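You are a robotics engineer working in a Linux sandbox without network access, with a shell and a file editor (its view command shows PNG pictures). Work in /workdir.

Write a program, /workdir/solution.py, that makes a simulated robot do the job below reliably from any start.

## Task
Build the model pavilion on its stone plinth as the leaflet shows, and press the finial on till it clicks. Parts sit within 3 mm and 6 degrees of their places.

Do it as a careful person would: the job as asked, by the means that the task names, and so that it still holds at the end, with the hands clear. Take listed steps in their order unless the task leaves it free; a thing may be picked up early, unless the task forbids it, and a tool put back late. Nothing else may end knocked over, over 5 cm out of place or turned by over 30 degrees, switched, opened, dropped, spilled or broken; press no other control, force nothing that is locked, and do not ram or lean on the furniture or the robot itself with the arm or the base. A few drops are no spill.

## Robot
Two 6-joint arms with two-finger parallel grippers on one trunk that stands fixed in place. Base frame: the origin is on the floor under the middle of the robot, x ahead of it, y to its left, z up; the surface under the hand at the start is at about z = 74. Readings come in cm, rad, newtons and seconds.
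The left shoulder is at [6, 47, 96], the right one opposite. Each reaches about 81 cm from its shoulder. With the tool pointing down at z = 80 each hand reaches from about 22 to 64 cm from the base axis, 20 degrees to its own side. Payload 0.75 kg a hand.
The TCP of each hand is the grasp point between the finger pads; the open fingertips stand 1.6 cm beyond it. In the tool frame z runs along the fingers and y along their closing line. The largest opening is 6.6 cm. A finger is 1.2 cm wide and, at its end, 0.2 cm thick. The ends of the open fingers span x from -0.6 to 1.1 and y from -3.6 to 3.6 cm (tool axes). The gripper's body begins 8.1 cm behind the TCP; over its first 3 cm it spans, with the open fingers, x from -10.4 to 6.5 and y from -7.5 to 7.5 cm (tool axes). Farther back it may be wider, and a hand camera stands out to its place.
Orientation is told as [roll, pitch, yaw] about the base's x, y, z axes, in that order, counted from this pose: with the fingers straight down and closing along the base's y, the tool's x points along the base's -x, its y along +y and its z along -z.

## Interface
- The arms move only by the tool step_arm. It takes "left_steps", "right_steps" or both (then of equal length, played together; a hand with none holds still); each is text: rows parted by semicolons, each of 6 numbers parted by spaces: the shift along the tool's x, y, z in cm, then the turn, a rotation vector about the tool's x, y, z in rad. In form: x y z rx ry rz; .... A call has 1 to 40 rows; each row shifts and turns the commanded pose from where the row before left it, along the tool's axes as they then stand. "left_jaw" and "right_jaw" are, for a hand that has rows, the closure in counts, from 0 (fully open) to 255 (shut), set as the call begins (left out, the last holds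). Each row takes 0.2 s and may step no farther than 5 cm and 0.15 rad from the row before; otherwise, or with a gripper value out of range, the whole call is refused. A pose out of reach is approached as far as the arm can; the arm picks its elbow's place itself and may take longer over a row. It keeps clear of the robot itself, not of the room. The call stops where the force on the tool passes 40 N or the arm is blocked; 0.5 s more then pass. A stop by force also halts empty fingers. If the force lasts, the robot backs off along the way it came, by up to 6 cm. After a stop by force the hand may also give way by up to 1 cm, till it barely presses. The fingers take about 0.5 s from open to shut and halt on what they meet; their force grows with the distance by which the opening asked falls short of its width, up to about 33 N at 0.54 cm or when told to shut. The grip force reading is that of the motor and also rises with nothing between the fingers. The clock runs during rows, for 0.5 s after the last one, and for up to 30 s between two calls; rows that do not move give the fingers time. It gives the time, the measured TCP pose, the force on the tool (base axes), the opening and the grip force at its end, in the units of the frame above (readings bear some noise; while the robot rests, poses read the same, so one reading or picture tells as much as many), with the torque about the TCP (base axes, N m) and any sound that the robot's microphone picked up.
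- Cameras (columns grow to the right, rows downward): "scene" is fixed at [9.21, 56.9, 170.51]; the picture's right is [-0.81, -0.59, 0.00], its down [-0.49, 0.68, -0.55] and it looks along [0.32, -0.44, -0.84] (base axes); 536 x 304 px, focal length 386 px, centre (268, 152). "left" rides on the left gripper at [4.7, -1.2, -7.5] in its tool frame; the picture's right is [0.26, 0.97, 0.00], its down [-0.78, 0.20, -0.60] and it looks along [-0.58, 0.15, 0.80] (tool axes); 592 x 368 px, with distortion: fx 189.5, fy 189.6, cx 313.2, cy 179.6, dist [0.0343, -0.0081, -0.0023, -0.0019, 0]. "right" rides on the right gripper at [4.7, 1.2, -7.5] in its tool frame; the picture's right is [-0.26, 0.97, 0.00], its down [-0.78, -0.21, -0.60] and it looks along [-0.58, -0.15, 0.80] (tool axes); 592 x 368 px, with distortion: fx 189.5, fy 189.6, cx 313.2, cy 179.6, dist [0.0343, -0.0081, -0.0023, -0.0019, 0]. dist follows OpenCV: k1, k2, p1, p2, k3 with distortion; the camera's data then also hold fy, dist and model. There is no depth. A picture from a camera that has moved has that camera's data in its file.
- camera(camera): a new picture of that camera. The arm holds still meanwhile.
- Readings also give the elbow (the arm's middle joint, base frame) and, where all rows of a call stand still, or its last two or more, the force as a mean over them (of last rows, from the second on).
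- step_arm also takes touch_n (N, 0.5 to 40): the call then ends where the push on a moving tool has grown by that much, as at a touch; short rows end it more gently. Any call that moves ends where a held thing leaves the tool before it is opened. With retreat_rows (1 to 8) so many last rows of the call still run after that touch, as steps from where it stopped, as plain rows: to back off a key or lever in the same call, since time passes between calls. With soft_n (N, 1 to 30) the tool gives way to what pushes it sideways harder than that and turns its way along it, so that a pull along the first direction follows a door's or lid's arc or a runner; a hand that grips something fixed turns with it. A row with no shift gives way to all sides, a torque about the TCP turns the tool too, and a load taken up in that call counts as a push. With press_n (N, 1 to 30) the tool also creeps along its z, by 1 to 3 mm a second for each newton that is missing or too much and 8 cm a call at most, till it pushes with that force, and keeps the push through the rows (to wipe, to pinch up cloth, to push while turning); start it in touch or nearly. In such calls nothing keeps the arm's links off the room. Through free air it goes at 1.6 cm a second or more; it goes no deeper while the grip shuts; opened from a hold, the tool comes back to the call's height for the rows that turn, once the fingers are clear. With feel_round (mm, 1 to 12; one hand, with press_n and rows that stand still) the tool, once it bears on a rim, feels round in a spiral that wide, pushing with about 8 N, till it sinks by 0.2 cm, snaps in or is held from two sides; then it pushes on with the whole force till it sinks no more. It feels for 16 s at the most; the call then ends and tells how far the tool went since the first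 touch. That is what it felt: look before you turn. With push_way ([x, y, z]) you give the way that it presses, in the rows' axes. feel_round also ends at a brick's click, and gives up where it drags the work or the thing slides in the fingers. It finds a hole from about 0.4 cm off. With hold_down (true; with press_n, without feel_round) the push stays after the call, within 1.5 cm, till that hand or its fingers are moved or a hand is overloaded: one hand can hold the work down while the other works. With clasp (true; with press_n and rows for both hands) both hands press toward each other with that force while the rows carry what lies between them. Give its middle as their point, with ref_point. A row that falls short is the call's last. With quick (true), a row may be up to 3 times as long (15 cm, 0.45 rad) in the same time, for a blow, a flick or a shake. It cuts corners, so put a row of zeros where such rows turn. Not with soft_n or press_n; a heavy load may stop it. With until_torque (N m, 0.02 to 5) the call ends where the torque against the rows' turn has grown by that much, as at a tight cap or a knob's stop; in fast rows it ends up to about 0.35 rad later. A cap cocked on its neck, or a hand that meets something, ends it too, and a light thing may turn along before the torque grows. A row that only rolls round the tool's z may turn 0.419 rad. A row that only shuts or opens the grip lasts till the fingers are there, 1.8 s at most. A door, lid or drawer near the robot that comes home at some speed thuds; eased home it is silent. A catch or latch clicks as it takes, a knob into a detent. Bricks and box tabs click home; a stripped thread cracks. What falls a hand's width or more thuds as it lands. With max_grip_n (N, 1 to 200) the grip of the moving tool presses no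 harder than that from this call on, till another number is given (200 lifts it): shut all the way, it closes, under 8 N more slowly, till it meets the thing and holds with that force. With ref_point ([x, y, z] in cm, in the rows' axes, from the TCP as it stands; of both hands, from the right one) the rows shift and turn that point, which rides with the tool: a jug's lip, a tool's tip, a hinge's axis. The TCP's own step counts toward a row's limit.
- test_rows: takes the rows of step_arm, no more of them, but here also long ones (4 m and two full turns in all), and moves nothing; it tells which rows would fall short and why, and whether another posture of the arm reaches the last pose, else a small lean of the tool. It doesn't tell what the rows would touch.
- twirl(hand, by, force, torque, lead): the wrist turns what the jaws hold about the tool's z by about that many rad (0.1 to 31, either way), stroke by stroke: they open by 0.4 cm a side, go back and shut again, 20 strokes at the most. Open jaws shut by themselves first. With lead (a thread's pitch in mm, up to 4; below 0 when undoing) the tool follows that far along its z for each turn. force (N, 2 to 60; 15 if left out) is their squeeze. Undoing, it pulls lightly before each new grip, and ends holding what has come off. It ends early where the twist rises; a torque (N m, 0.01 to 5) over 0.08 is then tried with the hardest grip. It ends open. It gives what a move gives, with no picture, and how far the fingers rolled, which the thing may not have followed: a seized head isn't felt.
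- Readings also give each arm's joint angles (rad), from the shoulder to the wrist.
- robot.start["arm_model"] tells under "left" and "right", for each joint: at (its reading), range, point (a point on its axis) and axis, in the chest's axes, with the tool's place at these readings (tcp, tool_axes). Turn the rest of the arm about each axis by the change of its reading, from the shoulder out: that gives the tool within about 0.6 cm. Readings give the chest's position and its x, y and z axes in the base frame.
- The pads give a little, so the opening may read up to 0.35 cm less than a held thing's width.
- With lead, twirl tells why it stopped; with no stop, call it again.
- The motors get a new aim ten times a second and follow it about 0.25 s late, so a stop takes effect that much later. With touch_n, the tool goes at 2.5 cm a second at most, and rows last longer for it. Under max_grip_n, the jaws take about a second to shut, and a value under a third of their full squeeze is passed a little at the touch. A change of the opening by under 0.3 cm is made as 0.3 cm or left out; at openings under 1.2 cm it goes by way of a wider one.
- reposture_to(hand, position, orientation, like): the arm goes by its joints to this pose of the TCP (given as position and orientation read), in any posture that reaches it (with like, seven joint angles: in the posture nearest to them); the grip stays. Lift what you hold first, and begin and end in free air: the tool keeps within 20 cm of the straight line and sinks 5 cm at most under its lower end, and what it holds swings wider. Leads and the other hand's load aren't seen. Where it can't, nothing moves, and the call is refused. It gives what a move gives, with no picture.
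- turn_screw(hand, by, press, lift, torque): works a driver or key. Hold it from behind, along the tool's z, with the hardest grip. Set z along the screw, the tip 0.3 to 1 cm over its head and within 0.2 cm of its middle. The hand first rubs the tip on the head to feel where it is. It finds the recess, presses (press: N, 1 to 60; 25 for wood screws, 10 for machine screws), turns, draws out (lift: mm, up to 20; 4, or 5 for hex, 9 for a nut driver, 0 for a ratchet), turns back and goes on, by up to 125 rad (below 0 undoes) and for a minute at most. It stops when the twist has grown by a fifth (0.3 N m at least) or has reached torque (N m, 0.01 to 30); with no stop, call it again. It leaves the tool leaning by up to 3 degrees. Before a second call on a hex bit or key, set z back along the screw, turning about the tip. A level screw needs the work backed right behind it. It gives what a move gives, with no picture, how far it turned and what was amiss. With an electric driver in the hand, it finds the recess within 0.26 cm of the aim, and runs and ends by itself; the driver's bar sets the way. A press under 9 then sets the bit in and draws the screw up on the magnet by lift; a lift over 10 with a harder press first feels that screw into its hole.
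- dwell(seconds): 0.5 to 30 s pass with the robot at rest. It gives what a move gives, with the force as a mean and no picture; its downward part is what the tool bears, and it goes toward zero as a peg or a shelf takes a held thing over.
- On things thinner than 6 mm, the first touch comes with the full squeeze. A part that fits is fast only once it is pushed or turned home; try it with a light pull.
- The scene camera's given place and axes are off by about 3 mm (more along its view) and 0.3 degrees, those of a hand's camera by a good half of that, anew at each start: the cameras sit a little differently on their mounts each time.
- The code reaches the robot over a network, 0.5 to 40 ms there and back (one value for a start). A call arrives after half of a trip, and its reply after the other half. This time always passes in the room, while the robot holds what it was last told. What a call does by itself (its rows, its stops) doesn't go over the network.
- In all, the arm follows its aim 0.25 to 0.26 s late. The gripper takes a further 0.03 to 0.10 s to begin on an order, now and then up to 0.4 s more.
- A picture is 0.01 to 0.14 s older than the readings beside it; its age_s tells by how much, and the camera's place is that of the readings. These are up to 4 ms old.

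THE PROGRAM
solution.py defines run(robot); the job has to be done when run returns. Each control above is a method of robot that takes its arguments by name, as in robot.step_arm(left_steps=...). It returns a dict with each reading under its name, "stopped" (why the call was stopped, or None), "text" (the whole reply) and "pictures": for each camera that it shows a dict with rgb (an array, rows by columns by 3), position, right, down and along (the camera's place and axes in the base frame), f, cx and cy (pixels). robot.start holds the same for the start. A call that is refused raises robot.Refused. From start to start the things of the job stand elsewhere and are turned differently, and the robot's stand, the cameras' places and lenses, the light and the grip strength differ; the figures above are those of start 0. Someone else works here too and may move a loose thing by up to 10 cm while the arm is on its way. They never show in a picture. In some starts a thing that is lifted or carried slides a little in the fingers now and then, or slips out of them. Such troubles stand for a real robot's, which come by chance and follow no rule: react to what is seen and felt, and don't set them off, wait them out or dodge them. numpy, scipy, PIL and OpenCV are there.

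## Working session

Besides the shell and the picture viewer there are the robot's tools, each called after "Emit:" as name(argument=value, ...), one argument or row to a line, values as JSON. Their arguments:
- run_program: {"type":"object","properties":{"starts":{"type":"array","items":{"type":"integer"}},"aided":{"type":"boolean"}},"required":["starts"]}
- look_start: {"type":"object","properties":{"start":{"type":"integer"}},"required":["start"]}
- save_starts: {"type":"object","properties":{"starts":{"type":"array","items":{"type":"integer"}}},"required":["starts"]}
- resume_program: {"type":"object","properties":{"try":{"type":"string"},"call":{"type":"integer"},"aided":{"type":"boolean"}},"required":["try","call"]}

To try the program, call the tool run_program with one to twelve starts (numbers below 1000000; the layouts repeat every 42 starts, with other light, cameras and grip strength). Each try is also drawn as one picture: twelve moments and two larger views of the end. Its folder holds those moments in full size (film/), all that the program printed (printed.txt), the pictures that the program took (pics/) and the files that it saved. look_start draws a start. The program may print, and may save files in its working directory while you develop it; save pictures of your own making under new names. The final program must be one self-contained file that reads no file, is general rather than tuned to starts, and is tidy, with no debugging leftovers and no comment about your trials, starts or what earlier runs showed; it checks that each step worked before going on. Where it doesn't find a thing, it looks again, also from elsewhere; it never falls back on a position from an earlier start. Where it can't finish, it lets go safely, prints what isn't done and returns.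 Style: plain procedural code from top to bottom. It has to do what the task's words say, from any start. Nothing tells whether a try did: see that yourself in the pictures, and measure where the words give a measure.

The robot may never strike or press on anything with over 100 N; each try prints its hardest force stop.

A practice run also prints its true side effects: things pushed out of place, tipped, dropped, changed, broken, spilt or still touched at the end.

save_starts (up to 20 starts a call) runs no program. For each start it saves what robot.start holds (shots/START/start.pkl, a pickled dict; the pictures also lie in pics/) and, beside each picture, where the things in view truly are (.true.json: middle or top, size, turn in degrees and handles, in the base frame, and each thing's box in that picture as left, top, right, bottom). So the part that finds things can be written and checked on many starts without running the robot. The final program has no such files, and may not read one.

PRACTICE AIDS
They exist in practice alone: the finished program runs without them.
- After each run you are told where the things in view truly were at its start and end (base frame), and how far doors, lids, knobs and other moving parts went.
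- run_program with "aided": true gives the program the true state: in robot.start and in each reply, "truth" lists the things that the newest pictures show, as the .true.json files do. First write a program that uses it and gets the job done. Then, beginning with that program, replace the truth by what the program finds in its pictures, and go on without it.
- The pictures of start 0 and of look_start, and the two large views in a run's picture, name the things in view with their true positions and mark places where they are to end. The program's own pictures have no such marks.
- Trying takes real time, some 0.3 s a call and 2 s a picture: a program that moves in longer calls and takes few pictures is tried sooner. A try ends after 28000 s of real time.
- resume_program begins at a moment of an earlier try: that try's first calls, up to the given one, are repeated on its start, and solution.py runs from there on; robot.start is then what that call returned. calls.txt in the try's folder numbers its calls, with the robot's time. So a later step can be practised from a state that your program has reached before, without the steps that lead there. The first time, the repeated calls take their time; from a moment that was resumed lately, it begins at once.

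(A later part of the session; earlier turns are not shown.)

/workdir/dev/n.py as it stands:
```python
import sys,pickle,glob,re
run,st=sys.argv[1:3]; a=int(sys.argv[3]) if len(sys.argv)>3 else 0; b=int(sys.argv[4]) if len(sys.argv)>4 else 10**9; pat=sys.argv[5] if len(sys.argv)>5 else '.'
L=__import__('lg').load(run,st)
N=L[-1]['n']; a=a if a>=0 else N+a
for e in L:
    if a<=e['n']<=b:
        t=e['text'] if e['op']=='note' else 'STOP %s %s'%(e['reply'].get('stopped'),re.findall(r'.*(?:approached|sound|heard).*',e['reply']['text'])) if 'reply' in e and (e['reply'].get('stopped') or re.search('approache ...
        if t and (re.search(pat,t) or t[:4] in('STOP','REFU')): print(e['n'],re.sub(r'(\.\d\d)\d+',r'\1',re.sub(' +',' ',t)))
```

```bash
cd /workdir; cat src/80_steps*
```

```text
# ---------------------------------------------------------------- seating a part

def slots(kind, support, places, depth, reach, *leeways, inset=0.0):
    """The places on the plinth that one of the leaflet's steps fills.

    A part goes depth into its support, and its fit reaches out by reach. A leeway tells by how much it may
    miss along x, along y and in turn as it passes the rim. A part with two leeways goes in one end after
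    the other, each aimed inset toward the middle.
    """
    return [{'kind': kind, 'support': support, 'place': place, 'depth': depth, 'reach': reach,
             'leeways': np.array(leeways), 'inset': inset} for place in places]


STEPS = [
    slots('table', 'plinth', shift([1.6 * Z]), 0.8, 0, (0.055, 0.055, 9)),
    slots('railing', 'plinth', spin(Z, QUARTER * np.array([0, 1, 3])) @ shift([0, BAY, 1.6]), 0.8, 4.2,
          (0.2, 0.04, 0.03), (0.1, 0.15, 0.06), inset=0.25),
    slots('column', 'plinth', shift(at_height(CORNERS, 1.0)), 1.4, 0, (0.045, 0.045, 9)),
    slots('beam', 'column', shift([[0, y, 11.2] for y in (-BAY, BAY)]), 1.3, BAY, (0.1, 0.1, 0.018)),
    slots('beam', 'beam', shift([[x, 0, 12.6] for x in (-BAY, BAY)]) @ spin(Z, QUARTER) @ OVERTURNED, 0.7, BAY,
          (0.045, 0.12, 0.015), (0.045, 0.15, 0.04)),
    slots('large roof', 'beam', shift([11.9 * Z]), 0.7, 4.6, (0.07, 0.07, 0.015)),
    slots('lantern', 'large roof', shift([16.3 * Z]), 0.8, 2.1, (0.045, 0.045, 0.02)),
    slots('small roof', 'lantern', shift([19.4 * Z]), 0.7, 1.7, (0.05, 0.05, 0.025)),
    slots('finial', 'small roof', shift([23.9 * Z]), 0.9, 0, (0.06, 0.06, 9)),
]
DIP = 0.6
SUNK = 0.63
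HOME = 0.3


def supports_of(world, slot, place):
    return [thing for thing in on_site(world, 'plinth')
            if thing['kind'] == slot['support'] and length(thing['place'][:2, 3] - place[:2, 3]) < 9]


def goal_of(world, slot, point=np.zeros(3)):
    """The pose that a point of a part has in its slot, going by where the tops of its supports have been seen."""
    base, place = world['plinth']['pose'], slot['place'] @ shift(point)
    meant, seen = [], []
    for thing in supports_of(world, slot, place):
        points = thing['shape']['points']
        top = points[points[:, 2] > points[:, 2].max() - 0.01]
        meant += list(carry(base @ thing['place'], top))
        seen += list(carry(thing['pose'], top))
    meant_middle, seen_middle = np.mean(meant, 0), np.mean(seen, 0)
    turn = np.angle(np.vdot((meant - meant_middle) @ [1, 1j, 0], (seen - seen_middle) @ [1, 1j, 0]))
    return shift(seen_middle) @ spin(Z, turn) @ shift(-meant_middle) @ base @ place


def lean_under(world, slot):
    """How far the supports of a slot have been seen to stand off their places, as far as a loose fit can undo that."""
    offset = np.mean([thing['seen'] - thing['place'] for thing in supports_of(world, slot, slot['place'])], 0)
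    return np.clip((world['plinth']['pose'] @ offset)[:2, 3], -0.15, 0.15) * (slot['kind'] != 'finial')


def turned_to(world, slot, part):
    """A slot, in that of its symmetries which is nearest to how a part stands."""
    places = slot['place'] @ symmetries(part['kind'])
    return dict(slot, place=places[((world['plinth']['pose'] @ places)[:, :3, 0] @ part['pose'][:3, 0]).argmax()])


def height_over(world, slot, part):
    """How far the highest side of a part's fit stands over its slot; infinite where it is not over it."""
    goal = goal_of(world, turned_to(world, slot, part))
    miss = difference(part['pose'], goal)
    tilt = abs(goal[:3, 1] @ miss[3:]) if part['kind'] in ('railing', 'beam') else length(miss[3:5])
    note('  height', miss[2] + tilt * slot['reach'], miss * [10, 10, 10, 1000, 1000, 1000]) if length(miss) < 3 else 0
    over = length(miss[:2]) < 0.6 and miss[2] > -0.7 and length(miss[3:]) < 0.2
    return miss[2] + tilt * slot['reach'] if over else np.inf


def entries(world, arm, slot):
    """The points of a held part that have yet to pass the rim, in turn, each with its goal and leeway."""
    part, depth, reach = arm['held'], slot['depth'], slot['reach']
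    if len(slot['leeways']) == 1:
        sunk = height_over(world, slot, part) < SUNK * depth
        return [] if sunk else [(np.zeros(3), goal_of(world, slot), slot['leeways'][0])]
    upright = np.sign(slot['place'][2, 2])
    ends = {side: np.array([side * reach, 0, 2 * depth * (upright < 0)]) for side in (1, -1)}
    goals = {side: goal_of(world, slot, end - side * slot['inset'] * X) for side, end in ends.items()}
    misses = {side: (part['pose'] @ shift(end) - goals[side])[:3, 3] for side, end in ends.items()}
    sunk = [side for side, miss in misses.items() if -1 < miss[2] < SUNK * depth and length(miss[:2]) < 0.6]
    pad, camera = carry(inverse(arm['grip']), np.array([PAD, CAMERA_MOUNT[arm['hand']][:3, 3]]))[:, 0]
    lowest = min(ends, key=lambda side: misses[side][2])
    first = lowest if misses[lowest][2] < depth - 0.15 else np.sign(-pad if abs(pad) > 1.7 else camera + 1.5)
    skew = np.cross(goals[1][:3, 0], unit((goals[1] - goals[-1])[:3, 3]))[2]
    slant = spin(Z, upright * skew) @ spin(Y, upright * first * DIP / (2 * reach))
    return [(ends[side], goals[side] @ slant, leeway)
            for side, leeway in zip((first, -first), slot['leeways']) if side not in sunk]


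def hovering(world, arm, slot, gap):
    """The tool's pose in which the point of its part that goes in next is a gap over the rim."""
    point, goal, _ = entries(world, arm, slot)[0]
    return shift((slot['depth'] + gap) * Z) @ goal @ shift(-point) @ inverse(arm['grip'])


def approach(world, arm, slot):
    """Brings a held part high over its slot, and down to the rim on the side with most room; tells whether it is there."""
    things = without(surroundings(world, arm), *supports_of(world, slot, slot['place']))
    asides = shift(at_height(np.vstack([circle(radius, 8) for radius in (0, 0.8, 1.6)]), 0))
    joints = joints_for(arm, asides[:, None] @ [hovering(world, arm, slot, gap) for gap in (0.8, 2.5, 4, 5.5)])
    levels = np.isfinite(strain(joints, GRACE)).cumprod(1).sum(1)
    best = (arm_room(arm, joints[:, 0], things, 1.5) + 10 * (levels > 1)).argmax()
    return (travel(world, arm, joints[best, max(levels[best] - 1, 1)]) and grip_unchanged(world, arm)
            and all(glide(world, arm, asides[best] @ hovering(world, arm, slot, gap), 0.3 * gap) for gap in (3, 1)))


def watch(world, worker, tool, group, slot):
    """Brings the other hand's camera to where it best shows a part at its slot, out of the worker's way to a tool pose."""
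    watcher, part = other_arm(world, worker), group[0][0]
    groups = [group] + site_groups(world, 'plinth')
    things = surroundings(world, watcher) + arm_things(worker, joints_for(worker, tool))
    things += hand_things(tool @ BACKED_OFF, WIDE_OPEN) + hand_things(shift(3 * Z) @ tool, worker['width'])
    own = view_from(world, worker, worker['joints'])
    postures = np.vstack([vantages(world, watcher, part['pose'][:3, 3], near, 1.4 * near, things)[:12]
                          for near in (11, 15, 21, 29)])[:32]
    rows = []
    for point in np.outer([1, -1], slot['reach'] * X):
        goal = goal_of(world, slot, point)
        supports = [freedom(thing, groups, goal[:3, 3]) for thing in supports_of(world, slot, slot['place'] @ shift(point))]
        rows += list(weighing(goal, slot['leeways'][0], 0.5, 1).T @ (freedom(part, groups, goal[:3, 3]) - np.mean(supports, 0)))
    rows = np.pad(rows, ((0, 0), (0, 12)))

    def doubt(joints):
        _, information = fit([dict(own), view_from(world, watcher, joints)], groups, world['things'], (0,), 4 * VIEW_SLACK)
        return np.trace(rows @ np.linalg.solve(information + np.eye(len(information)), rows.T))

    return any(travel(world, watcher, joints, WIDE_OPEN, alone=False) for joints in sorted(postures, key=doubt)[:4])


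def sight(world, group, least=0.3):
    """Measures a part and the pavilion with both hands' cameras; tells whether both show, the part by least or more."""
    shares = measure(world, list(world['arms'].values()), [group] + site_groups(world, 'plinth'), 4 * VIEW_SLACK)
    if shares[1:].max() < 0.35 and len(on_site(world, 'plinth')) == 1:
        lose(world, world['plinth'])
    return shares[0] > least and shares[1:].max() >= 0.35


def weighing(goal, leeway, height, tilt):
    """The matrix that weighs the six figures of a miss at goal: the less leeway, the more."""
    weights = [0.05 / leeway[0], 0.05 / leeway[1], height, tilt, tilt, 0.05 / leeway[2]]
    return np.kron(np.eye(2), spin(Z, yaw_of(goal))[:3, :3]) * weights


def lower(world, arm, frame, goal, leeway, rim_height, floor, lean=np.zeros(2)):
    """Lowers a frame riding on the tool in small steps to floor over its goal, and past the rim only while in line.

    Past the rim, the play in the fit is used to make up for lean. It ends early where the part is held up.
    """
    friction = friction_of(arm)
    miss = difference(goal, tool_pose(arm) @ frame)
    waited = stalled = 0
    for count in range(30):
        over, off = -miss[2] - rim_height, miss @ weighing(goal, leeway, 0, 0)
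        if -miss[2] < floor or stalled >= (3 if over < 0.15 else 5):
            break
        if over > 0.15 and not stalled:
            friction = friction_of(arm)
        allowed = 0.05 + 0.003 * waited
        descend = over < -0.15 or length(off) < allowed + 0.1 * max(over - 0.15, 0) + 0.04 * (over < 0.05)
        step = miss * [0.8, 0.8, 0, 0.5, 0.5, 0.8]
        if over < -0.15:
            step = 0.5 * step - np.r_[0.7 * lean, np.clip(-miss[2] - floor + 0.05, 0.15, 0.3), 0, 0, 0]
            creep(world, arm, frame, step, np.eye(6)[:, :3])
        elif over > 0.15 and (count == 0 or abs(off[5]) > allowed or (not descend and waited % 5 == 4)):
            descend = False
            poise(world, arm, frame, step, weighing(goal, leeway, 0.1, 1))
        else:
            step[2] = -0.17 if descend else np.clip(0.25 - over, -0.17, 0.2)
            creep(world, arm, frame, step, weighing(goal, leeway, 1 if descend else 0.3 if over > 0.1 else 0.7, 0))
        note('  lower', miss @ weighing(goal, [0.005, 0.005, 5e-5], 10, 1000), descend, stalled)
        before, miss = miss, difference(goal, tool_pose(arm) @ frame)
        waited += not descend
        stalled = 0 if miss[2] - before[2] > 0.04 else stalled + (1 if descend else 0.5 * (step[2] < -0.1))
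    ease_off(world, arm, friction)


def line_up(world, arm, slot):
    """Brings a held part over its slot: only a little up from a rim that it has just missed, else clear of it."""
    point, goal, _ = entries(world, arm, slot)[0]
    miss = difference(arm['held']['pose'] @ shift(point), goal)
    if miss[2] < slot['depth'] + 0.45:
        if miss[2] > 0 and length(miss[:2]) < 0.5 and length(miss[3:]) < 0.12:
            return glide(world, arm, hovering(world, arm, slot, 0.3), 0.18)
        glide(world, arm, shift((slot['depth'] + 0.8 - miss[2]) * Z) @ tool_pose(arm))
    return glide(world, arm, hovering(world, arm, slot, 0.7), 0.3)


def lay_in(world, arm, slot, point, goal, leeway):
    """Brings down the second end of a held part; a railing is slid against the far end of its slot for that."""
    frame = arm['grip'] @ shift(point)
    if slot['kind'] == 'railing':
        way = -np.sign(point[0]) * goal[:3, 0]
        slide = max(way @ (goal - tool_pose(arm) @ frame)[:3, 3], 0.15) * way
        shove(world, arm, frame, slide - np.outer([0.05, 0.05, 0.05, 0.3, 0.6, 0.6], Z),
              2.5 * way - np.outer([0, 0, 0, 1, 4, 4], Z))
    else:
        lower(world, arm, frame, goal, leeway, slot['depth'], 0.06)


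def insert(world, arm, slot):
    """Works a held part into its slot, end by end and with a look after each move; tells whether it may be let go.

    What stays on the rim is raised and tried again, aimed off by a growing scatter.
    """
    part, misses, lowered, laid = arm['held'], 0, False, 0
    for _ in range(18):
        if 'clicked' in part or not sight(world, in_hand(arm), 0.42 if part['kind'] == 'finial' else 0.3):
            break
        ways = entries(world, arm, slot)
        begun = len(ways) < len(slot['leeways'])
        if not ways or (begun and laid == 2):
            return True
        point, goal, leeway = ways[0]
        miss = difference(goal, part['pose'] @ shift(point))
        note('  insert', len(ways), lowered, point[0], miss @ weighing(goal, [0.005, 0.005, 5e-5], 10, 1000))
        laid = laid + 1 if begun else 0
        if begun:
            lay_in(world, arm, slot, point, goal, leeway)
        elif lowered or length(miss * [1, 1, 0, 8, 8, 5]) > 0.4:
            misses, lowered = misses + lowered, False
            line_up(world, arm, slot)
        else:
            aside = shift(world['random'].normal(0, min(0.012 * misses, 0.05), 3) * [1, 1, 0])
            floor = slot['depth'] - 0.36 if ways[1:] else 0.06
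            lower(world, arm, arm['grip'] @ shift(point), aside @ goal, leeway, slot['depth'], floor, lean_under(world, slot))
            lowered = True
    return 'clicked' in part


def check(world, part, slot):
    """Looks where a part that is free of the hands has come to rest; where it does not show, it counts as lost."""
    part['pose'] = nudged(part['pose'], 0.5 * difference(goal_of(world, slot), part['pose']))
    if not (sight(world, ([part], LET_GO)) or 'clicked' in part):
        lose(world, part)


def astride(world, slot):
    """Where an upper beam is set down first: beside the lower ones' notches, on the side that is easier to push."""
    def push_cost(side):
        return poke_costs(world, shift(slot['depth'] * Z) @ goal_of(world, slot) @ flank(0, side)).min()

    return dict(slot, place=shift(slot['depth'] * Z) @ slot['place'] @ shift(0.55 * min(1, -1, key=push_cost) * Y))


def seat(world, arm, slot):
    """Puts a held part into its slot; once it is in, lets go and looks how it sits."""
    part, aim = arm['held'], astride(world, slot) if slot['kind'] == slot['support'] else slot
    if not (approach(world, arm, aim) and watch(world, arm, goal_of(world, aim) @ inverse(arm['grip']), in_hand(arm), aim)):
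        return
    if not insert(world, arm, aim):
        for rise in slot['depth'] + 0.8, 3.5 * (slot['support'] == 'plinth'):
            glide(world, arm, shift(rise * Z) @ tool_pose(arm))
        return
    if part['kind'] == 'finial':
        bear_on(world, arm, arm['grip'], -Z, 1.2)
    let_go(world, arm, arm['width'] + 1.7)
    part['nudges'] = 0
    check(world, part, aim)


# ---------------------------------------------------------------- pushing with the fingertips

READY = shift(-0.6 * X)
PUSH_HEIGHT = 0.8


def poke_costs(world, touch):
    """For each arm and poke: the cost of making ready to push at this pose, along its x."""
    return np.array([tool_costs(world['arms'][hand], touch @ READY @ pokes(), 0, [ROOM] + world['things']) for hand in HANDS])


def flank(along, side):
    """The pose, in a beam's frame, at which it is pushed from one side."""
    return shift([along, 0.8 * side, PUSH_HEIGHT]) @ spin(Z, -QUARTER * side)


def touch_for(world, slot, part):
    """The pose, in its own frame, at which a beam or railing on its slot's rim has to be pushed; None if that cannot help."""
    if part['kind'] not in ('railing', 'beam') or part['pose'][2, 2] * slot['place'][2, 2] < 0.95:
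        return None
    ends = np.outer([1, -1], slot['reach'] * X) + PUSH_HEIGHT * Z
    misses = np.array([(inverse(goal_of(world, slot, end)) @ part['pose'] @ shift(end))[:3, 3] for end in ends])
    heights = np.abs(misses[:, 2]) / slot['depth']
    high, raised = heights.argmax(), heights > 0.5 * heights.max()
    if np.abs(misses).max() > 2 or (heights.min() > 0.7 and slot['kind'] != slot['support']):
        return None
    if part['kind'] == 'railing' or heights[high] > 1.5:
        side = np.sign(ends[high, 0] if part['kind'] == 'railing' else misses[high, 0])
        return shift([side * part['shape']['points'][:, 0].max(), 0, PUSH_HEIGHT]) @ spin(Z, QUARTER * (1 + side))
    return flank(0.5 * ends[raised, 0].mean(), np.sign(misses[raised, 1].mean()))


def nudge(world, part, slot):
    """Pushes a part that lies on its slot's rim so that it drops in; tells whether there was a way to try."""
    slot = turned_to(world, slot, part)
    touch = touch_for(world, slot, part)
    part['nudges'] = part.get('nudges', 0) + 1
    if touch is None or part['nudges'] > 6:
        return False
    costs = poke_costs(world, part['pose'] @ touch)
    which, best = np.unravel_index((costs + world['random'].uniform(0, 0.1, costs.shape)).argmin(), costs.shape)
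    arm, ready, group = world['arms'][HANDS[which]], touch @ READY @ pokes()[best], ([part], LET_GO)
    if np.isinf(costs.min()) or not travel(world, arm, joints_for(arm, part['pose'] @ ready @ BACKED_OFF), 0):
        return False
    if not (watch(world, arm, part['pose'] @ ready, group, slot) and sight(world, group)):
        lose(world, part)
    elif height_over(world, slot, part) > HOME:
        tool, way = part['pose'] @ ready, (part['pose'] @ touch)[:3, 0]
        if come_up(world, arm, tool):
            distance = way @ (goal_of(world, slot) @ touch @ pokes()[best] - tool_pose(arm))[:3, 3] + 0.35
            note('  nudge', touch[:3, 3], touch[:3, 0], distance)
            shove(world, arm, FINGERTIP, np.outer(np.linspace(0.3, distance, 8), way), np.zeros(3))
        back_off(world, arm, tool)
        check(world, part, slot)
    return True


def pushes_on(part):
    """Pushes square to a lying part's sides: where each begins, its way and length, and the pose that it should leave."""
    points, middle = carry(part['pose'], part['shape']['points']), middle_of(part)
    box = at_height(cv2.boxPoints(cv2.minAreaRect(np.float32(points[:, :2]))), max(points[:, 2].min(), TABLE_Z))
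    for k, share, distance in itertools.product(range(4), (0.1, 0.3, 0.5, 0.7, 0.9), (2, 3.5, 5)):
        side, way = box[k - 1] - box[k], unit(box[k - 2] - box[k - 1])
        if share == 0.5 or length(side) > 6:
            lever = np.cross(box[k] + share * side - middle, way)[2]
            turn = distance * lever / (lever ** 2 + part['shape']['radius'] ** 2 / 3)
            motion = shift(middle + (distance - turn * lever) * way) @ spin(Z, turn) @ shift(-middle)
            yield box[k] + share * side, way, distance, motion @ part['pose']


def awkwardness(world, part, pose):
    """How hard a part would be to take in this pose; where it could not be taken, the nearer and freer the better."""
    grasps = symmetries(part['kind'])[:, None] @ grasps_of(part['kind'])
    others, probes = without(world['things'], part), carry(pose, part['shape']['probes'])
    costs = [hold_costs(arm, part['kind'], pose, grasps, [ROOM] + others, GRACE) for arm in world['arms'].values()]
    ease = np.exp(-np.array(costs)).sum() + 1e-3
    return cdist(probes, list(SHOULDER.values())).min() / 3 - np.log(ease) - 5 * gaps(probes, others, 0.6).min()


def rake(world, part):
    """Pushes a part that no hand can grip toward where that is easier; tells whether there was a way to try."""
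    others, leans = [ROOM] + without(world['things'], part), spin(Y, QUARTER) @ pokes()[::3]
    least, best = awkwardness(world, part, part['pose']) + 3, None
    for cost, place, way, distance in sorted(((awkwardness(world, part, pose), *push) for *push, pose in pushes_on(part)),
                                             key=lambda push: push[0]):
        for arm, lead in itertools.product(world['arms'].values(), (1.2, 2.2)) if cost < least else ():
            tools, stroke = shift(place - lead * way + 0.35 * Z) @ leans, shift((distance + 0.8) * way)
            costs = cost + np.maximum(tool_costs(arm, tools, 0, others + [part]), tool_costs(arm, stroke @ tools, 0, others))
            if costs.min() < least:
                least, best = costs.min(), (arm, inverse(part['pose']) @ tools[costs.argmin()], stroke)
    if best is None:
        return False
    arm, ready, stroke = best
    note('  rake', least, awkwardness(world, part, part['pose']), (ready @ FINGERTIP)[:3, 3], stroke[:3, 3], (part['pose'] @ ready)[:3, 2])
    if reach_for(world, arm, part, ready):
        if come_up(world, arm, part['pose'] @ ready, 0):
            glide(world, arm, stroke @ part['pose'] @ ready)
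        back_off(world, arm, tool_pose(arm))
        lose(world, part)
    return True


def pull_plinth(world, arm, way, distance):
    """Pinches the plinth by the wall beside a railing's slot and pulls; gives the shift that this has made."""
    plinth, opening = world['plinth'], 3.2
    walls = np.array([slot['place'] @ shift([x, 1.75, 0.8]) for slot in STEPS[1] for x in (-2.6, 0, 2.6)])
    frames = np.array([shift(PAD) @ spin(Y, tilt) @ spin(Z, turn)
                       for tilt in np.radians(np.arange(130, 231, 5)) for turn in (0, np.pi)])
    costs = tool_costs(arm, plinth['pose'] @ walls[:, None] @ inverse(frames), opening, [ROOM] + without(world['things'], plinth))
    costs += 0.15 * np.abs(np.cross(walls[:, :3, 3] @ plinth['pose'][:3, :3].T, way)[:, 2:])
    where, how = np.unravel_index(costs.argmin(), costs.shape)
    grasp, groups = walls[where] @ inverse(frames[how]), [([plinth], ON_TABLE)]
    note('  wall', costs.min(), where, 130 + 5 * (how // 2) - 180)
    if not (np.isfinite(costs.min()) and travel(world, arm, joints_for(arm, plinth['pose'] @ grasp @ BACKED_OFF), WIDE_OPEN)
            and still_there(world, arm, groups)):
        return np.zeros(3)
    before = plinth['pose']
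    if come_up(world, arm, shift(1.3 * Z) @ before @ grasp, opening):
        lower(world, arm, frames[how], before @ walls[where], (0.5, 0.08, 0.1), 0.8, 0.2)
        play(world, arm, [], 5, 0)
        if abs(arm['width'] + PAD_GIVE - 2.35) < 0.3:
            held = inverse(tool_pose(arm)) @ before
            bear_on(world, arm, frames[how], way, distance)
            plinth['pose'] = shift((tool_pose(arm) @ held - before)[:3, 3] * [1, 1, 0]) @ before
        play(world, arm, [], 3, 2.55)
    back_off(world, arm, tool_pose(arm))
    still_there(world, arm, groups)
    return (plinth['pose'] - before)[:3, 3]
```

```bash
cd /workdir/dev; python3 n.py 041 86 274 345
```

```text
274 measure[272] -> [0.88 0.72 0.88] 0.3s
274 check[272] railing@[52.7 -0.7 75.6] railing@ -> None 0.3s
274 seat[230] left railing@ -> None 2.9s
274  height 0.01 [ 0.85 0.52 -0.00 3.67 -13.72 1.42]
274 fill[219] railing@ -> True 3.3s
274 nudge[274] railing@[35.1 24. 75. ] railing@ -> False 0.0s
274 plan_for[274] [1] 0.00 -> plan(2.10 left railing@[35.1 24. 75. ]) 0.1s
276 travel[274] right [ 0. -0.35 1.75 0. 1.45 0. ] -> True 0.0s
278 travel[274] left [-1.2 0.15 2.38 1.07 0.74 -2.22] 6.60 -> True 0.0s
279 measure[278] -> [0.95 0.94] 0.2s
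280 glide[279] left 0.60 2.20 -> True 0.0s
281 glide[280] left 0.30 -> True 0.0s
282 glide[281] left 0.17 -> True 0.0s
283 close_on[279] left railing@[35.1 24. 75. ] -> True 0.0s
284 glide[283] left -> True 0.0s
285 glide[284] left -> True 0.0s
285 pick_up[274] plan(2.10 left railing@[35.2 23.8 78.2]) -> True 0.2s
285  move_on [7.11 2.04 inf]
287 travel[285] left [-0.5 0.55 1.49 -0.9 1.14 1.43] -> True 0.1s
288 measure[287] -> [0.96 1. ] 0.0s
288  grip [ -4.05 0.13 0.68 -7.37 -84.26 18.98]
290 travel[288] right [ 0.72 0.63 1.36 1.12 0.82 -1.36] 6.60 -> True 0.0s
292 measure[290] -> [0.9 1. 1. ] 0.1s
293 glide[292] right 0.60 2.20 -> True 0.0s
295 glide[293] right 0.30 -> True 0.0s
296 glide[295] right 0.17 -> True 0.0s
297 close_on[292] right railing@[41.8 7.3 86.3] -> True 0.0s
299 glide[298] left -> True 0.0s
300 glide[299] left -> True 0.0s
300 let_go[297] left 2.19 -> None 0.0s
300 hand_over[285] left -> True 0.9s
300  move_on [0.31 3.53 inf]
302 travel[300] left [ 0. -0.35 1.75 0. 1.45 0. ] -> True 0.0s
304 travel[300] right [ 1.1 0.76 1.6 -1.76 1.01 2.34] -> True 0.1s
305  trial 2 [0.57 1. ] [4.33 0. ] 1.18
305  trial 3 [0.46 1. ] [0.86 0. ] 1.34
305  trial 4 [0.33 1. ] [2.36 0. ] 1.09
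305  trial 5 [0.51 1. ] [0.59 0. ] 1.41
305  trial 6 [0.33 1. ] [2.36 0. ] 1.09
305 measure[304] -> [0.5 1. ] 0.1s
305  grip [ 0.32 -0.10 -3.57 7.5 7.17 -3.92]
306 glide[305] right 0.90 -> True 0.0s
307 glide[306] right 0.30 -> True 0.0s
307 approach[300] right railing@ -> True 0.2s
309 travel[307] left [-0.66 1.05 0.69 -0.79 1.17 2.29] 6.60 -> True 0.0s
309 watch[307] right ([1] .) railing@ -> True 0.7s
311  trial 2 [0.48 0.85 0.88] [0.71 0.27 0.21] 2.08
311  trial 3 [0.51 0.85 0.88] [0.90 0.31 0.23] 2.08
311  trial 4 [0.50 0.85 0.88] [1.02 0.33 0.23] 2.07
311  trial 5 [0.50 0.85 0.88] [0.20 0.17 0.26] 2.14
311  trial 6 [0.44 0.83 0.88] [2.99 0.63 0.98] 1.74
311 measure[309] -> [0.51 0.86 0.89] 1.0s
311  insert 2 False 4.2 [ -0.41 -1.50 -17.25 -3.93 -4.34 -0.87 ]
312  lower [ -0.41 -1.50 -17.25 -3.93 -4.34 -0.87 ] False 0
313  lower [ -0.32 -0.15 -17.19 -1.10 -6.42 -5.30] True 0.
314  lower [ -0.49 0.13 -15.22 5.28 -6.68 -6.85] True 0
315  lower [ -0.47 0.37 -14.23 8.17 -6.80 -6.23] True 0
316  lower [ -0.63 0.12 -13.10 5.39 -7.77 -6.60] True 0
317  lower [ -0.90 -0.33 -11.05 4.62 -8.01 -11.44] True 0
318  lower [ -1.02 -0.46 -10.03 3.03 -5.99 -10.76 ] False 0
319  lower [ -0.70 0.14 -10.58 -3.25 -3.86 -12.24] True 0.
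320  lower [ -0.69 0.57 -9.89 1.30 -3.87 -11.33] False 0
321  lower [-0.84 -0.22 -9.19 1.14 -3.87 -8.25] True 0
322  lower [ -0.79 0.50 -8.33 2.22 -5.96 -10.92] True 0
323  lower [ -0.03 -0.44 -6.53 3.59 -7.24 -14.34] True 0
324  lower [ 0.49 0.09 -5.15 1.12 -6.08 -10.94] True 0
325 lower[311] right [0.2 0.04 0.03] 0.80 0.44 [0. 0.] -> None 0.1s
327  trial 2 [0.53 0.80 0.67] [1.08 0.33 0.25] 1.83
327  trial 3 [0.40 0.78 0.65] [2.34 0.93 0.61] 1.48
327 measure[325] -> [0.62 0.81 0.67] 0.6s
327 insert[309] right railing@ -> True 1.7s
329 glide[328] right -> True 0.0s
330 glide[329] right -> True 0.0s
330 let_go[327] right 2.19 -> None 0.0s
332  trial 2 [0.43 0.81 0.87] [0.99 0.33 0.57] 1.91
332  trial 3 [0.48 0.80 0.87] [0.39 0.35 0.55 ] 2.01
332  trial 4 [0.46 0.80 0.87] [0.50 0.36 0.55] 1.98
332  trial 5 [0.27 0.77 0.84] [3.99 0.75 1.03] 1.38
332  trial 6 [0.48 0.80 0.87] [0.42 0.36 0.55] 2.00
332  trial 7 [0.48 0.80 0.87] [0.44 0.36 0.55] 2.00
332 measure[330] -> [0.49 0.81 0.88] 1.1s
332 check[330] railing@[47.3 -6.4 75.8] railing@ -> None 1.1s
332 seat[300] right railing@ -> None 3.7s
332  height 0.28 [ 0.54 -0.46 1.53 3.44 -31.63 -4.46]
332 fill[274] railing@ -> True 5.0s
332 nudge[332] column@[31.8 28.9 74.5] column@ -> False 0.0s
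332 plan_for[332] [4] 0.00 -> plan(0.39 left column@[31.8 28.9 74.5]) 1.2s
334 travel[332] right [ 0. -0.35 1.75 0. 1.45 0. ] -> True 0.0s
336 travel[332] left [-1.02 0.16 2.1 0.55 1.14 -2.26] 6.60 -> True 0.0s
337 measure[336] -> [0.88 0.94] 0.2s
338 glide[337] left 0.60 3.20 -> True 0.0s
339 glide[338] left 0.30 -> True 0.0s
340 glide[339] left 0.17 -> True 0.0s
341 close_on[337] left column@[31.9 28.9 74.5] -> True 0.0s
342 glide[341] left -> True 0.0s
343 glide[342] left -> True 0.0s
343 pick_up[332] plan(0.39 left column@[31.8 29. 77.5]) -> True 0.2s
343  move_on [0.38 inf inf]
345 travel[343] left [-0.76 0.77 1. 0.16 0.88 -0.39] -> True 0.0s
```

```bash
cd /workdir/dev; cat ../src/30_parts.py | sed -n 1,156p; python3 show.py 041:86 railing big zoom post 305 311 332; ls /workdir/runs | tail -15
```

```text
# ---------------------------------------------------------------- the kit

BAY = 5.5
CORNERS = square(BAY)


def eaves(half, z, lift):
    """Samples of a roof's four eaves, which curve up toward the corners."""
    along = np.linspace(-0.9, 0.9, 25)
    line = np.c_[np.full(25, half), half * along, z + lift * np.abs(along) ** 3]
    return [edge_samples(start, end, 0.05 * turn[:3, 0] + Z, 0.05 * turn[:3, 0] - Z, ROUND, 'yellow', 0.04)[0]
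            for turn in spin(Z, QUARTER * np.arange(4))
            for start, end in zip(carry(turn, line), carry(turn, line[1:]))]


def roof(lug, board, sections, lift, crown, rims=()):
    """A roof from the half widths of its lug and board, (height, half width) pairs of its slopes, and its crown."""
    (eave, half), (ridge, _) = sections[0], sections[-1]
    bodies = [prism('green', square(lug), 0, 0.7, 0.1), prism('red', square(board), 0.7, eave), *crown]
    slopes = [solid('yellow', np.r_[at_height(square(wide), low), at_height(square(narrow), high)])
              for (low, wide), (high, narrow) in zip(sections, sections[1:])]
    edges = np.vstack([body['edges'] for body in bodies])
    return shape(bodies + slopes, [*rims, eaves(half, eave, lift)], edges[(edges[:, 2] < eave - 0.1) | (edges[:, 2] > ridge + 0.3)])


SHAPES = {
    'plinth': shape([prism('stone', square(8.2), 0, 2.4), prism('stone', square(2.8, 0.55) - [0, 8.75], 0, 1.6, 0.1),
                     prism('stone', square(2.8, 1.1) - [0, 9.3], 0, 0.8, 0.1)],
                    [rim('stone', opening, 2.4) for opening in
                     [circle(1.045), square(4.25, 0.35) + [0, BAY], square(0.35, 4.25) + [BAY, 0],
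                      square(0.35, 4.25) - [BAY, 0], *(circle(0.845, 16) + corner for corner in CORNERS)]]),
    'leaflet': shape([solid('stone', np.r_[at_height(square(21.2, 0.4), 0),
                                           at_height(square(21.2, 0.4) + [0, 14.7], 25.7)], 0.5)]),
    'rack': shape([prism('tan', square(5.4, 12), 0, 1.8, 0.05)]),
    'table': shape([turned('stone', [(0, 0.92), (0.1, 1.0), (1.35, 1.0), (2.25, 0.7)]),
                    turned('stone', [(2.25, 0.7), (3.05, 1.25)], 0.1), prism('stone', circle(1.88), 3.05, 3.85)]),
    'railing': shape([prism('red', square(4.18, 0.3), 0, 1.5), prism('red', square(4.15, 0.24), 1.5, 3.5),
                      prism('red', square(4.18, 0.3), 3.5, 4.2)]),
    'column': shape([prism('red', circle(0.8), 0, 10.2), turned('tan', [(10.2, 0.345), (11.34, 0.345), (11.5, 0.21)])]),
    'beam': shape([*(prism('gold', square(0.01, 0.62) + [x, 0], 0.17, 1.23, 0.1) for x in (-7.595, 7.595)),
                   prism('green', square(7.585, 0.8), 0, 0.68), prism('green', square(4.635, 0.8), 0, 1.39),
                   *(prism('green', square(0.61, 0.8) + [x, 0], 0, 1.39) for x in (-6.975, 6.975))],
                  [rim('green', circle(0.433, 16) + [x, 0], z, facing)
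                   for x in (-BAY, BAY) for z, facing in ((0.68, 1), (0, -1))]),
    'large roof': roof(4.6, 8.74, [(1.19, 8.75), (2.2, 5.5), (3.9, 2.55)], 0.84, [prism('green', square(2.57), 3.6, 5.2)],
                       [rim('green', square(2.15), 5.2, sort=CREASE)]),
    'lantern': shape([prism('red', square(2.02), 0, 0.75), prism('red', square(2.09), 0.75, 3.8)],
                     [rim('red', square(1.77), 3.8, sort=CREASE)]),
    'small roof': roof(1.7, 5.17, [(1.1, 5.18), (1.9, 3.0), (3.2, 1.0)], 0.56,
                       [prism('green', circle(1.16), 3.0, 4.5), turned('tan', [(4.5, 0.34), (5.22, 0.34), (5.4, 0.21)])]),
    'finial': shape([turned('gold', [(0, 0.88), (0.39, 1.145), (1.26, 1.145), (1.93, 0.47)]),
                     turned('gold', [(1.93, 0.47), (2.27, 0.665), (2.57, 0.665), (3.49, 0.05)])],
                    [rim('gold', circle(0.38, 12), 0, -1)]),
}
IN_RACK = ([('column', shift([x, y, 0.5])) for x in (-2.8, 2.8) for y in (4.0, 9.6)]
           + [('railing', shift([0, y, 1.0])) for y in (-1.15, -5.65, -10.15)])
BULK = {'column': SHAPES['column']['solids'][0], 'railing': SHAPES['railing']}
SHAPES['rackful'] = shape(SHAPES['rack']['solids'] + [solid('red', carry(place, BULK[kind]['points'])) for kind, place in IN_RACK])


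def make_thing(kind, pose):
    return {'kind': kind, 'shape': SHAPES[kind], 'pose': pose}


def middle_of(thing):
    return thing['pose'][:3, :3] @ thing['shape']['middle'] + thing['pose'][:3, 3]


def among(thing, things):
    return any(thing is other for other in things)


def without(things, *left_out):
    return [thing for thing in things if not among(thing, left_out)]


def rests(kind, turns):
    """The poses in which a thing, turned in each of these ways, lies with its middle over the table's origin."""
    poses = np.array([turn @ shift(-SHAPES[kind]['middle']) for turn in turns])
    poses[:, 2, 3] += TABLE_Z - carry(poses, SHAPES[kind]['points'])[..., 2].min(1)
    return poses


UPRIGHT, ON_SIDE, OVERTURNED = spin(X, QUARTER * np.arange(3))
RESTING = {kind: spin(X, np.radians(tilts)) for kind, tilts in {
    'table': (0, 70, 180), 'railing': (0, 90), 'column': (0, 90), 'beam': (0,), 'large roof': (0,),
    'lantern': (0, 90), 'small roof': (0,), 'finial': (0, 90), 'plinth': (0,), 'rackful': (0,), 'leaflet': (0,)}.items()}
LOOK_ALIKES = {kind: shift(height * Z) @ turns @ shift(-height * Z) for kind, height, turns in (
    ('plinth', 0, spin(Z, QUARTER * np.arange(4))),
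    ('table', 2.3, [UPRIGHT, OVERTURNED]),
    ('railing', 2.1, [UPRIGHT, OVERTURNED]),
    ('column', 5.1, [UPRIGHT, OVERTURNED]),
    ('beam', 0.7, spin(X, QUARTER * np.arange(4))),
    ('lantern', 1.9, np.r_[spin(X, QUARTER * np.arange(4)), spin(Y, [-QUARTER, QUARTER])]),
    ('finial', 1.1, spin(Y, np.arange(6) * np.pi / 3)))}
OPENINGS = {  # points in notches, between bars and on panes, and the sides from which they show
    'railing': np.array([[[x, 0, z], side] for x in np.linspace(-3.5, 3.5, 29) for z in (2.8, 3.05) for side in (Y, -Y)]),
    'beam': np.array([[[end + x, y, 1.3], side] for end in (-BAY, BAY) for x in (-0.4, 0, 0.4) for y in (-0.7, 0.7)
                      for side in (Y, -Y)]),
    'lantern': np.array([[2.09 * side + along * np.cross(Z, side) + 2.95 * Z, side]
                         for along in (-1.1, -0.37, 0.37, 1.1) for side in (X, Y, -X, -Y)])}


# ---------------------------------------------------------------- the hands

FINGER_SECTIONS = np.array([  # z, x from, x to, y from and y to, counted from the fingertip's inner edge
    [1.6, -0.15, 0.87, 0.0, 0.2], [-4.2, -2.2, 2.2, 0.45, 2.2], [-5.0, -2.5, 3.0, 0.5, 2.4],
    [-6.2, -2.5, 3.0, 0.6, 2.5], [-8.0, -2.0, 2.0, 0.6, 2.5]])
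FINGER = [np.array([[x, y, z] for z, *spans in pair for x in spans[:2] for y in spans[2:]])
          for pair in zip(FINGER_SECTIONS, FINGER_SECTIONS[1:])]
SHAPES['finger'] = shape([solid('black', corners) for corners in FINGER])
SHAPES['far finger'] = shape([solid('black', corners * [1, -1, 1]) for corners in FINGER])
SHAPES['palm'] = shape([prism('black', square(2.6, 7.5), -10.2, -7), prism('black', square(3.4), -23, -10),
                        prism('black', square(4, 2.3) - [7, 0], -13.6, -8.4),
                        prism('black', square(2, 2.5) + [4.5, 0], -11, -8)])
SHAPES['forearm'] = shape([prism('black', square(3.2), 0, FOREARM)])
SHAPES['room'] = shape([prism('black', square(120), 0, TABLE_Z), prism('black', square(20, 64) - [2.7, 0], 0, 84.5),
                        prism('black', square(20, 80) + [99, 0], 0, 90),
                        *(prism('black', circle(radius, 8) + place[:2], 84, top)
                          for place in SHOULDER.values() for radius, top in ((10.5, 88.5), (7, 100)))])
SHAPES['unseen'] = shape([prism('black', square(120), 0, TABLE_Z + 12)])
ROOM = make_thing('room', np.eye(4))
PALM_BALLS = np.array([[x, y, -8.9, 2.6] for x in (-1, 1) for y in (-5.8, -2.9, 0, 2.9, 5.8)]
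                      + [[x, y, z, radius] for x, z, radius in ((-8.4, -11, 3.3), (4.9, -8.8, 2.1)) for y in (-1, 1)]
                      + [[0, 0, z, 4.6] for z in (-13, -16.5, -20)] + [[-5, 0, -12, 2.2]])


def hand_balls(opening):
    """Centres, in the tool frame, and radii of balls that cover a hand, more amply toward the wrist."""
    balls = []
    for z in (1.48, 1.0, 0.3, -0.6, -1.6, -2.8, -4.2, -5.6):
        back, front, inner, outer = (np.interp(-z, -FINGER_SECTIONS[:, 0], span) for span in FINGER_SECTIONS.T[1:])
        radius = (outer - inner) / 2
        balls += [[x, side * (inner + outer) / 2, z, radius + inner, side / 2]
                  for x in np.linspace(back + radius, front - radius, 3) for side in (1, -1)]
    balls = np.r_[balls, np.pad(PALM_BALLS, ((0, 0), (0, 1)))]
    return balls[:, :3] + np.multiply.outer(opening, np.outer(balls[:, 4], Y)), balls[:, 3]


def hand_things(tool, opening):
    return [make_thing('finger', tool @ shift(Y * opening / 2)), make_thing('far finger', tool @ shift(-Y * opening / 2)),
            make_thing('palm', tool)]


def elbow_pose(arm, joints):
    waist, shoulder, elbow = np.moveaxis(joints + arm['errors'][:6], -1, 0)[:3]
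    return (shift(SHOULDER[arm['hand']]) @ spin(Z, waist) @ spin(Y, shoulder + ELBOW_OFFSET) @ shift(UPPER_ARM * Z)
            @ spin(Y, elbow - ELBOW_OFFSET))


def arm_things(arm, joints=None):
    """An arm's hand and forearm, as things that are in the way."""
    joints = arm['joints'] if joints is None else joints
    return hand_things(tool_pose(arm, joints), arm['width']) + [make_thing('forearm', elbow_pose(arm, joints))]


038_start73
039_start68
040_start68
041_start100
041_start102
041_start103
041_start104
041_start105
041_start110
041_start115
041_start85
041_start86
041_start93
041_start94
041_start97
```

View /workdir/pics/a.png

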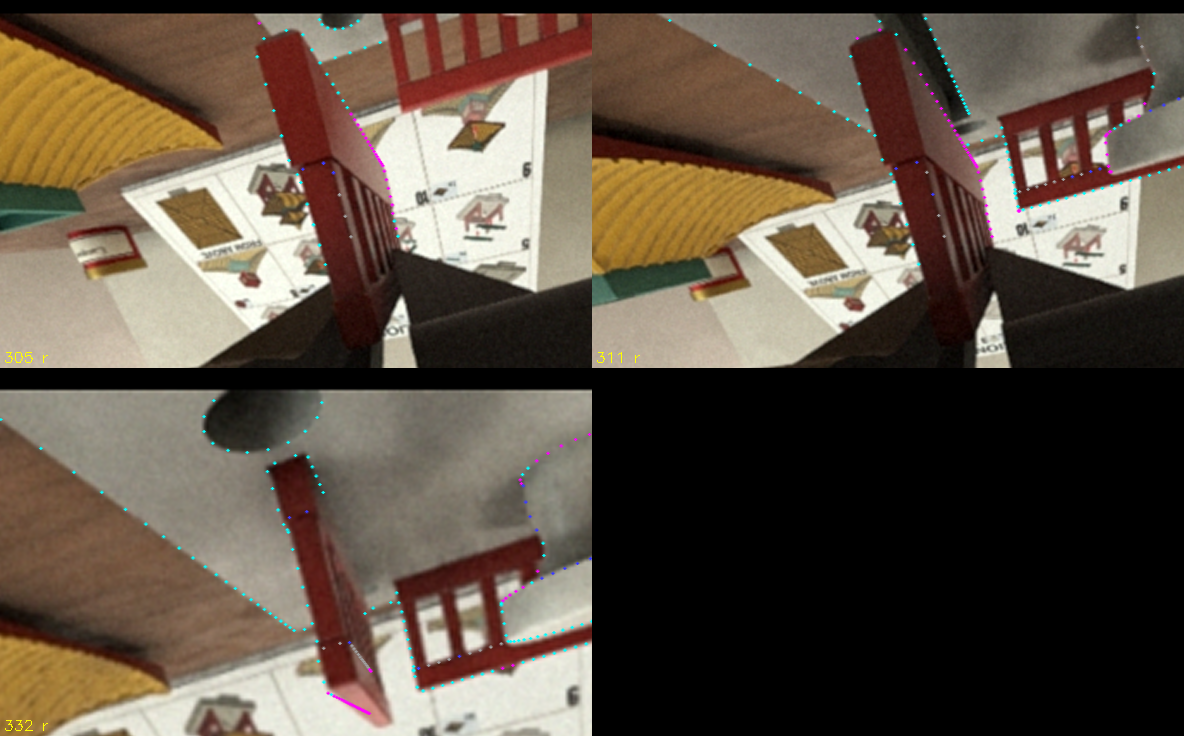

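```bash
cd /workdir/dev; python3 show.py 041:86 railing big zoom post 310 326 331 327
```

```text
(no output)
```

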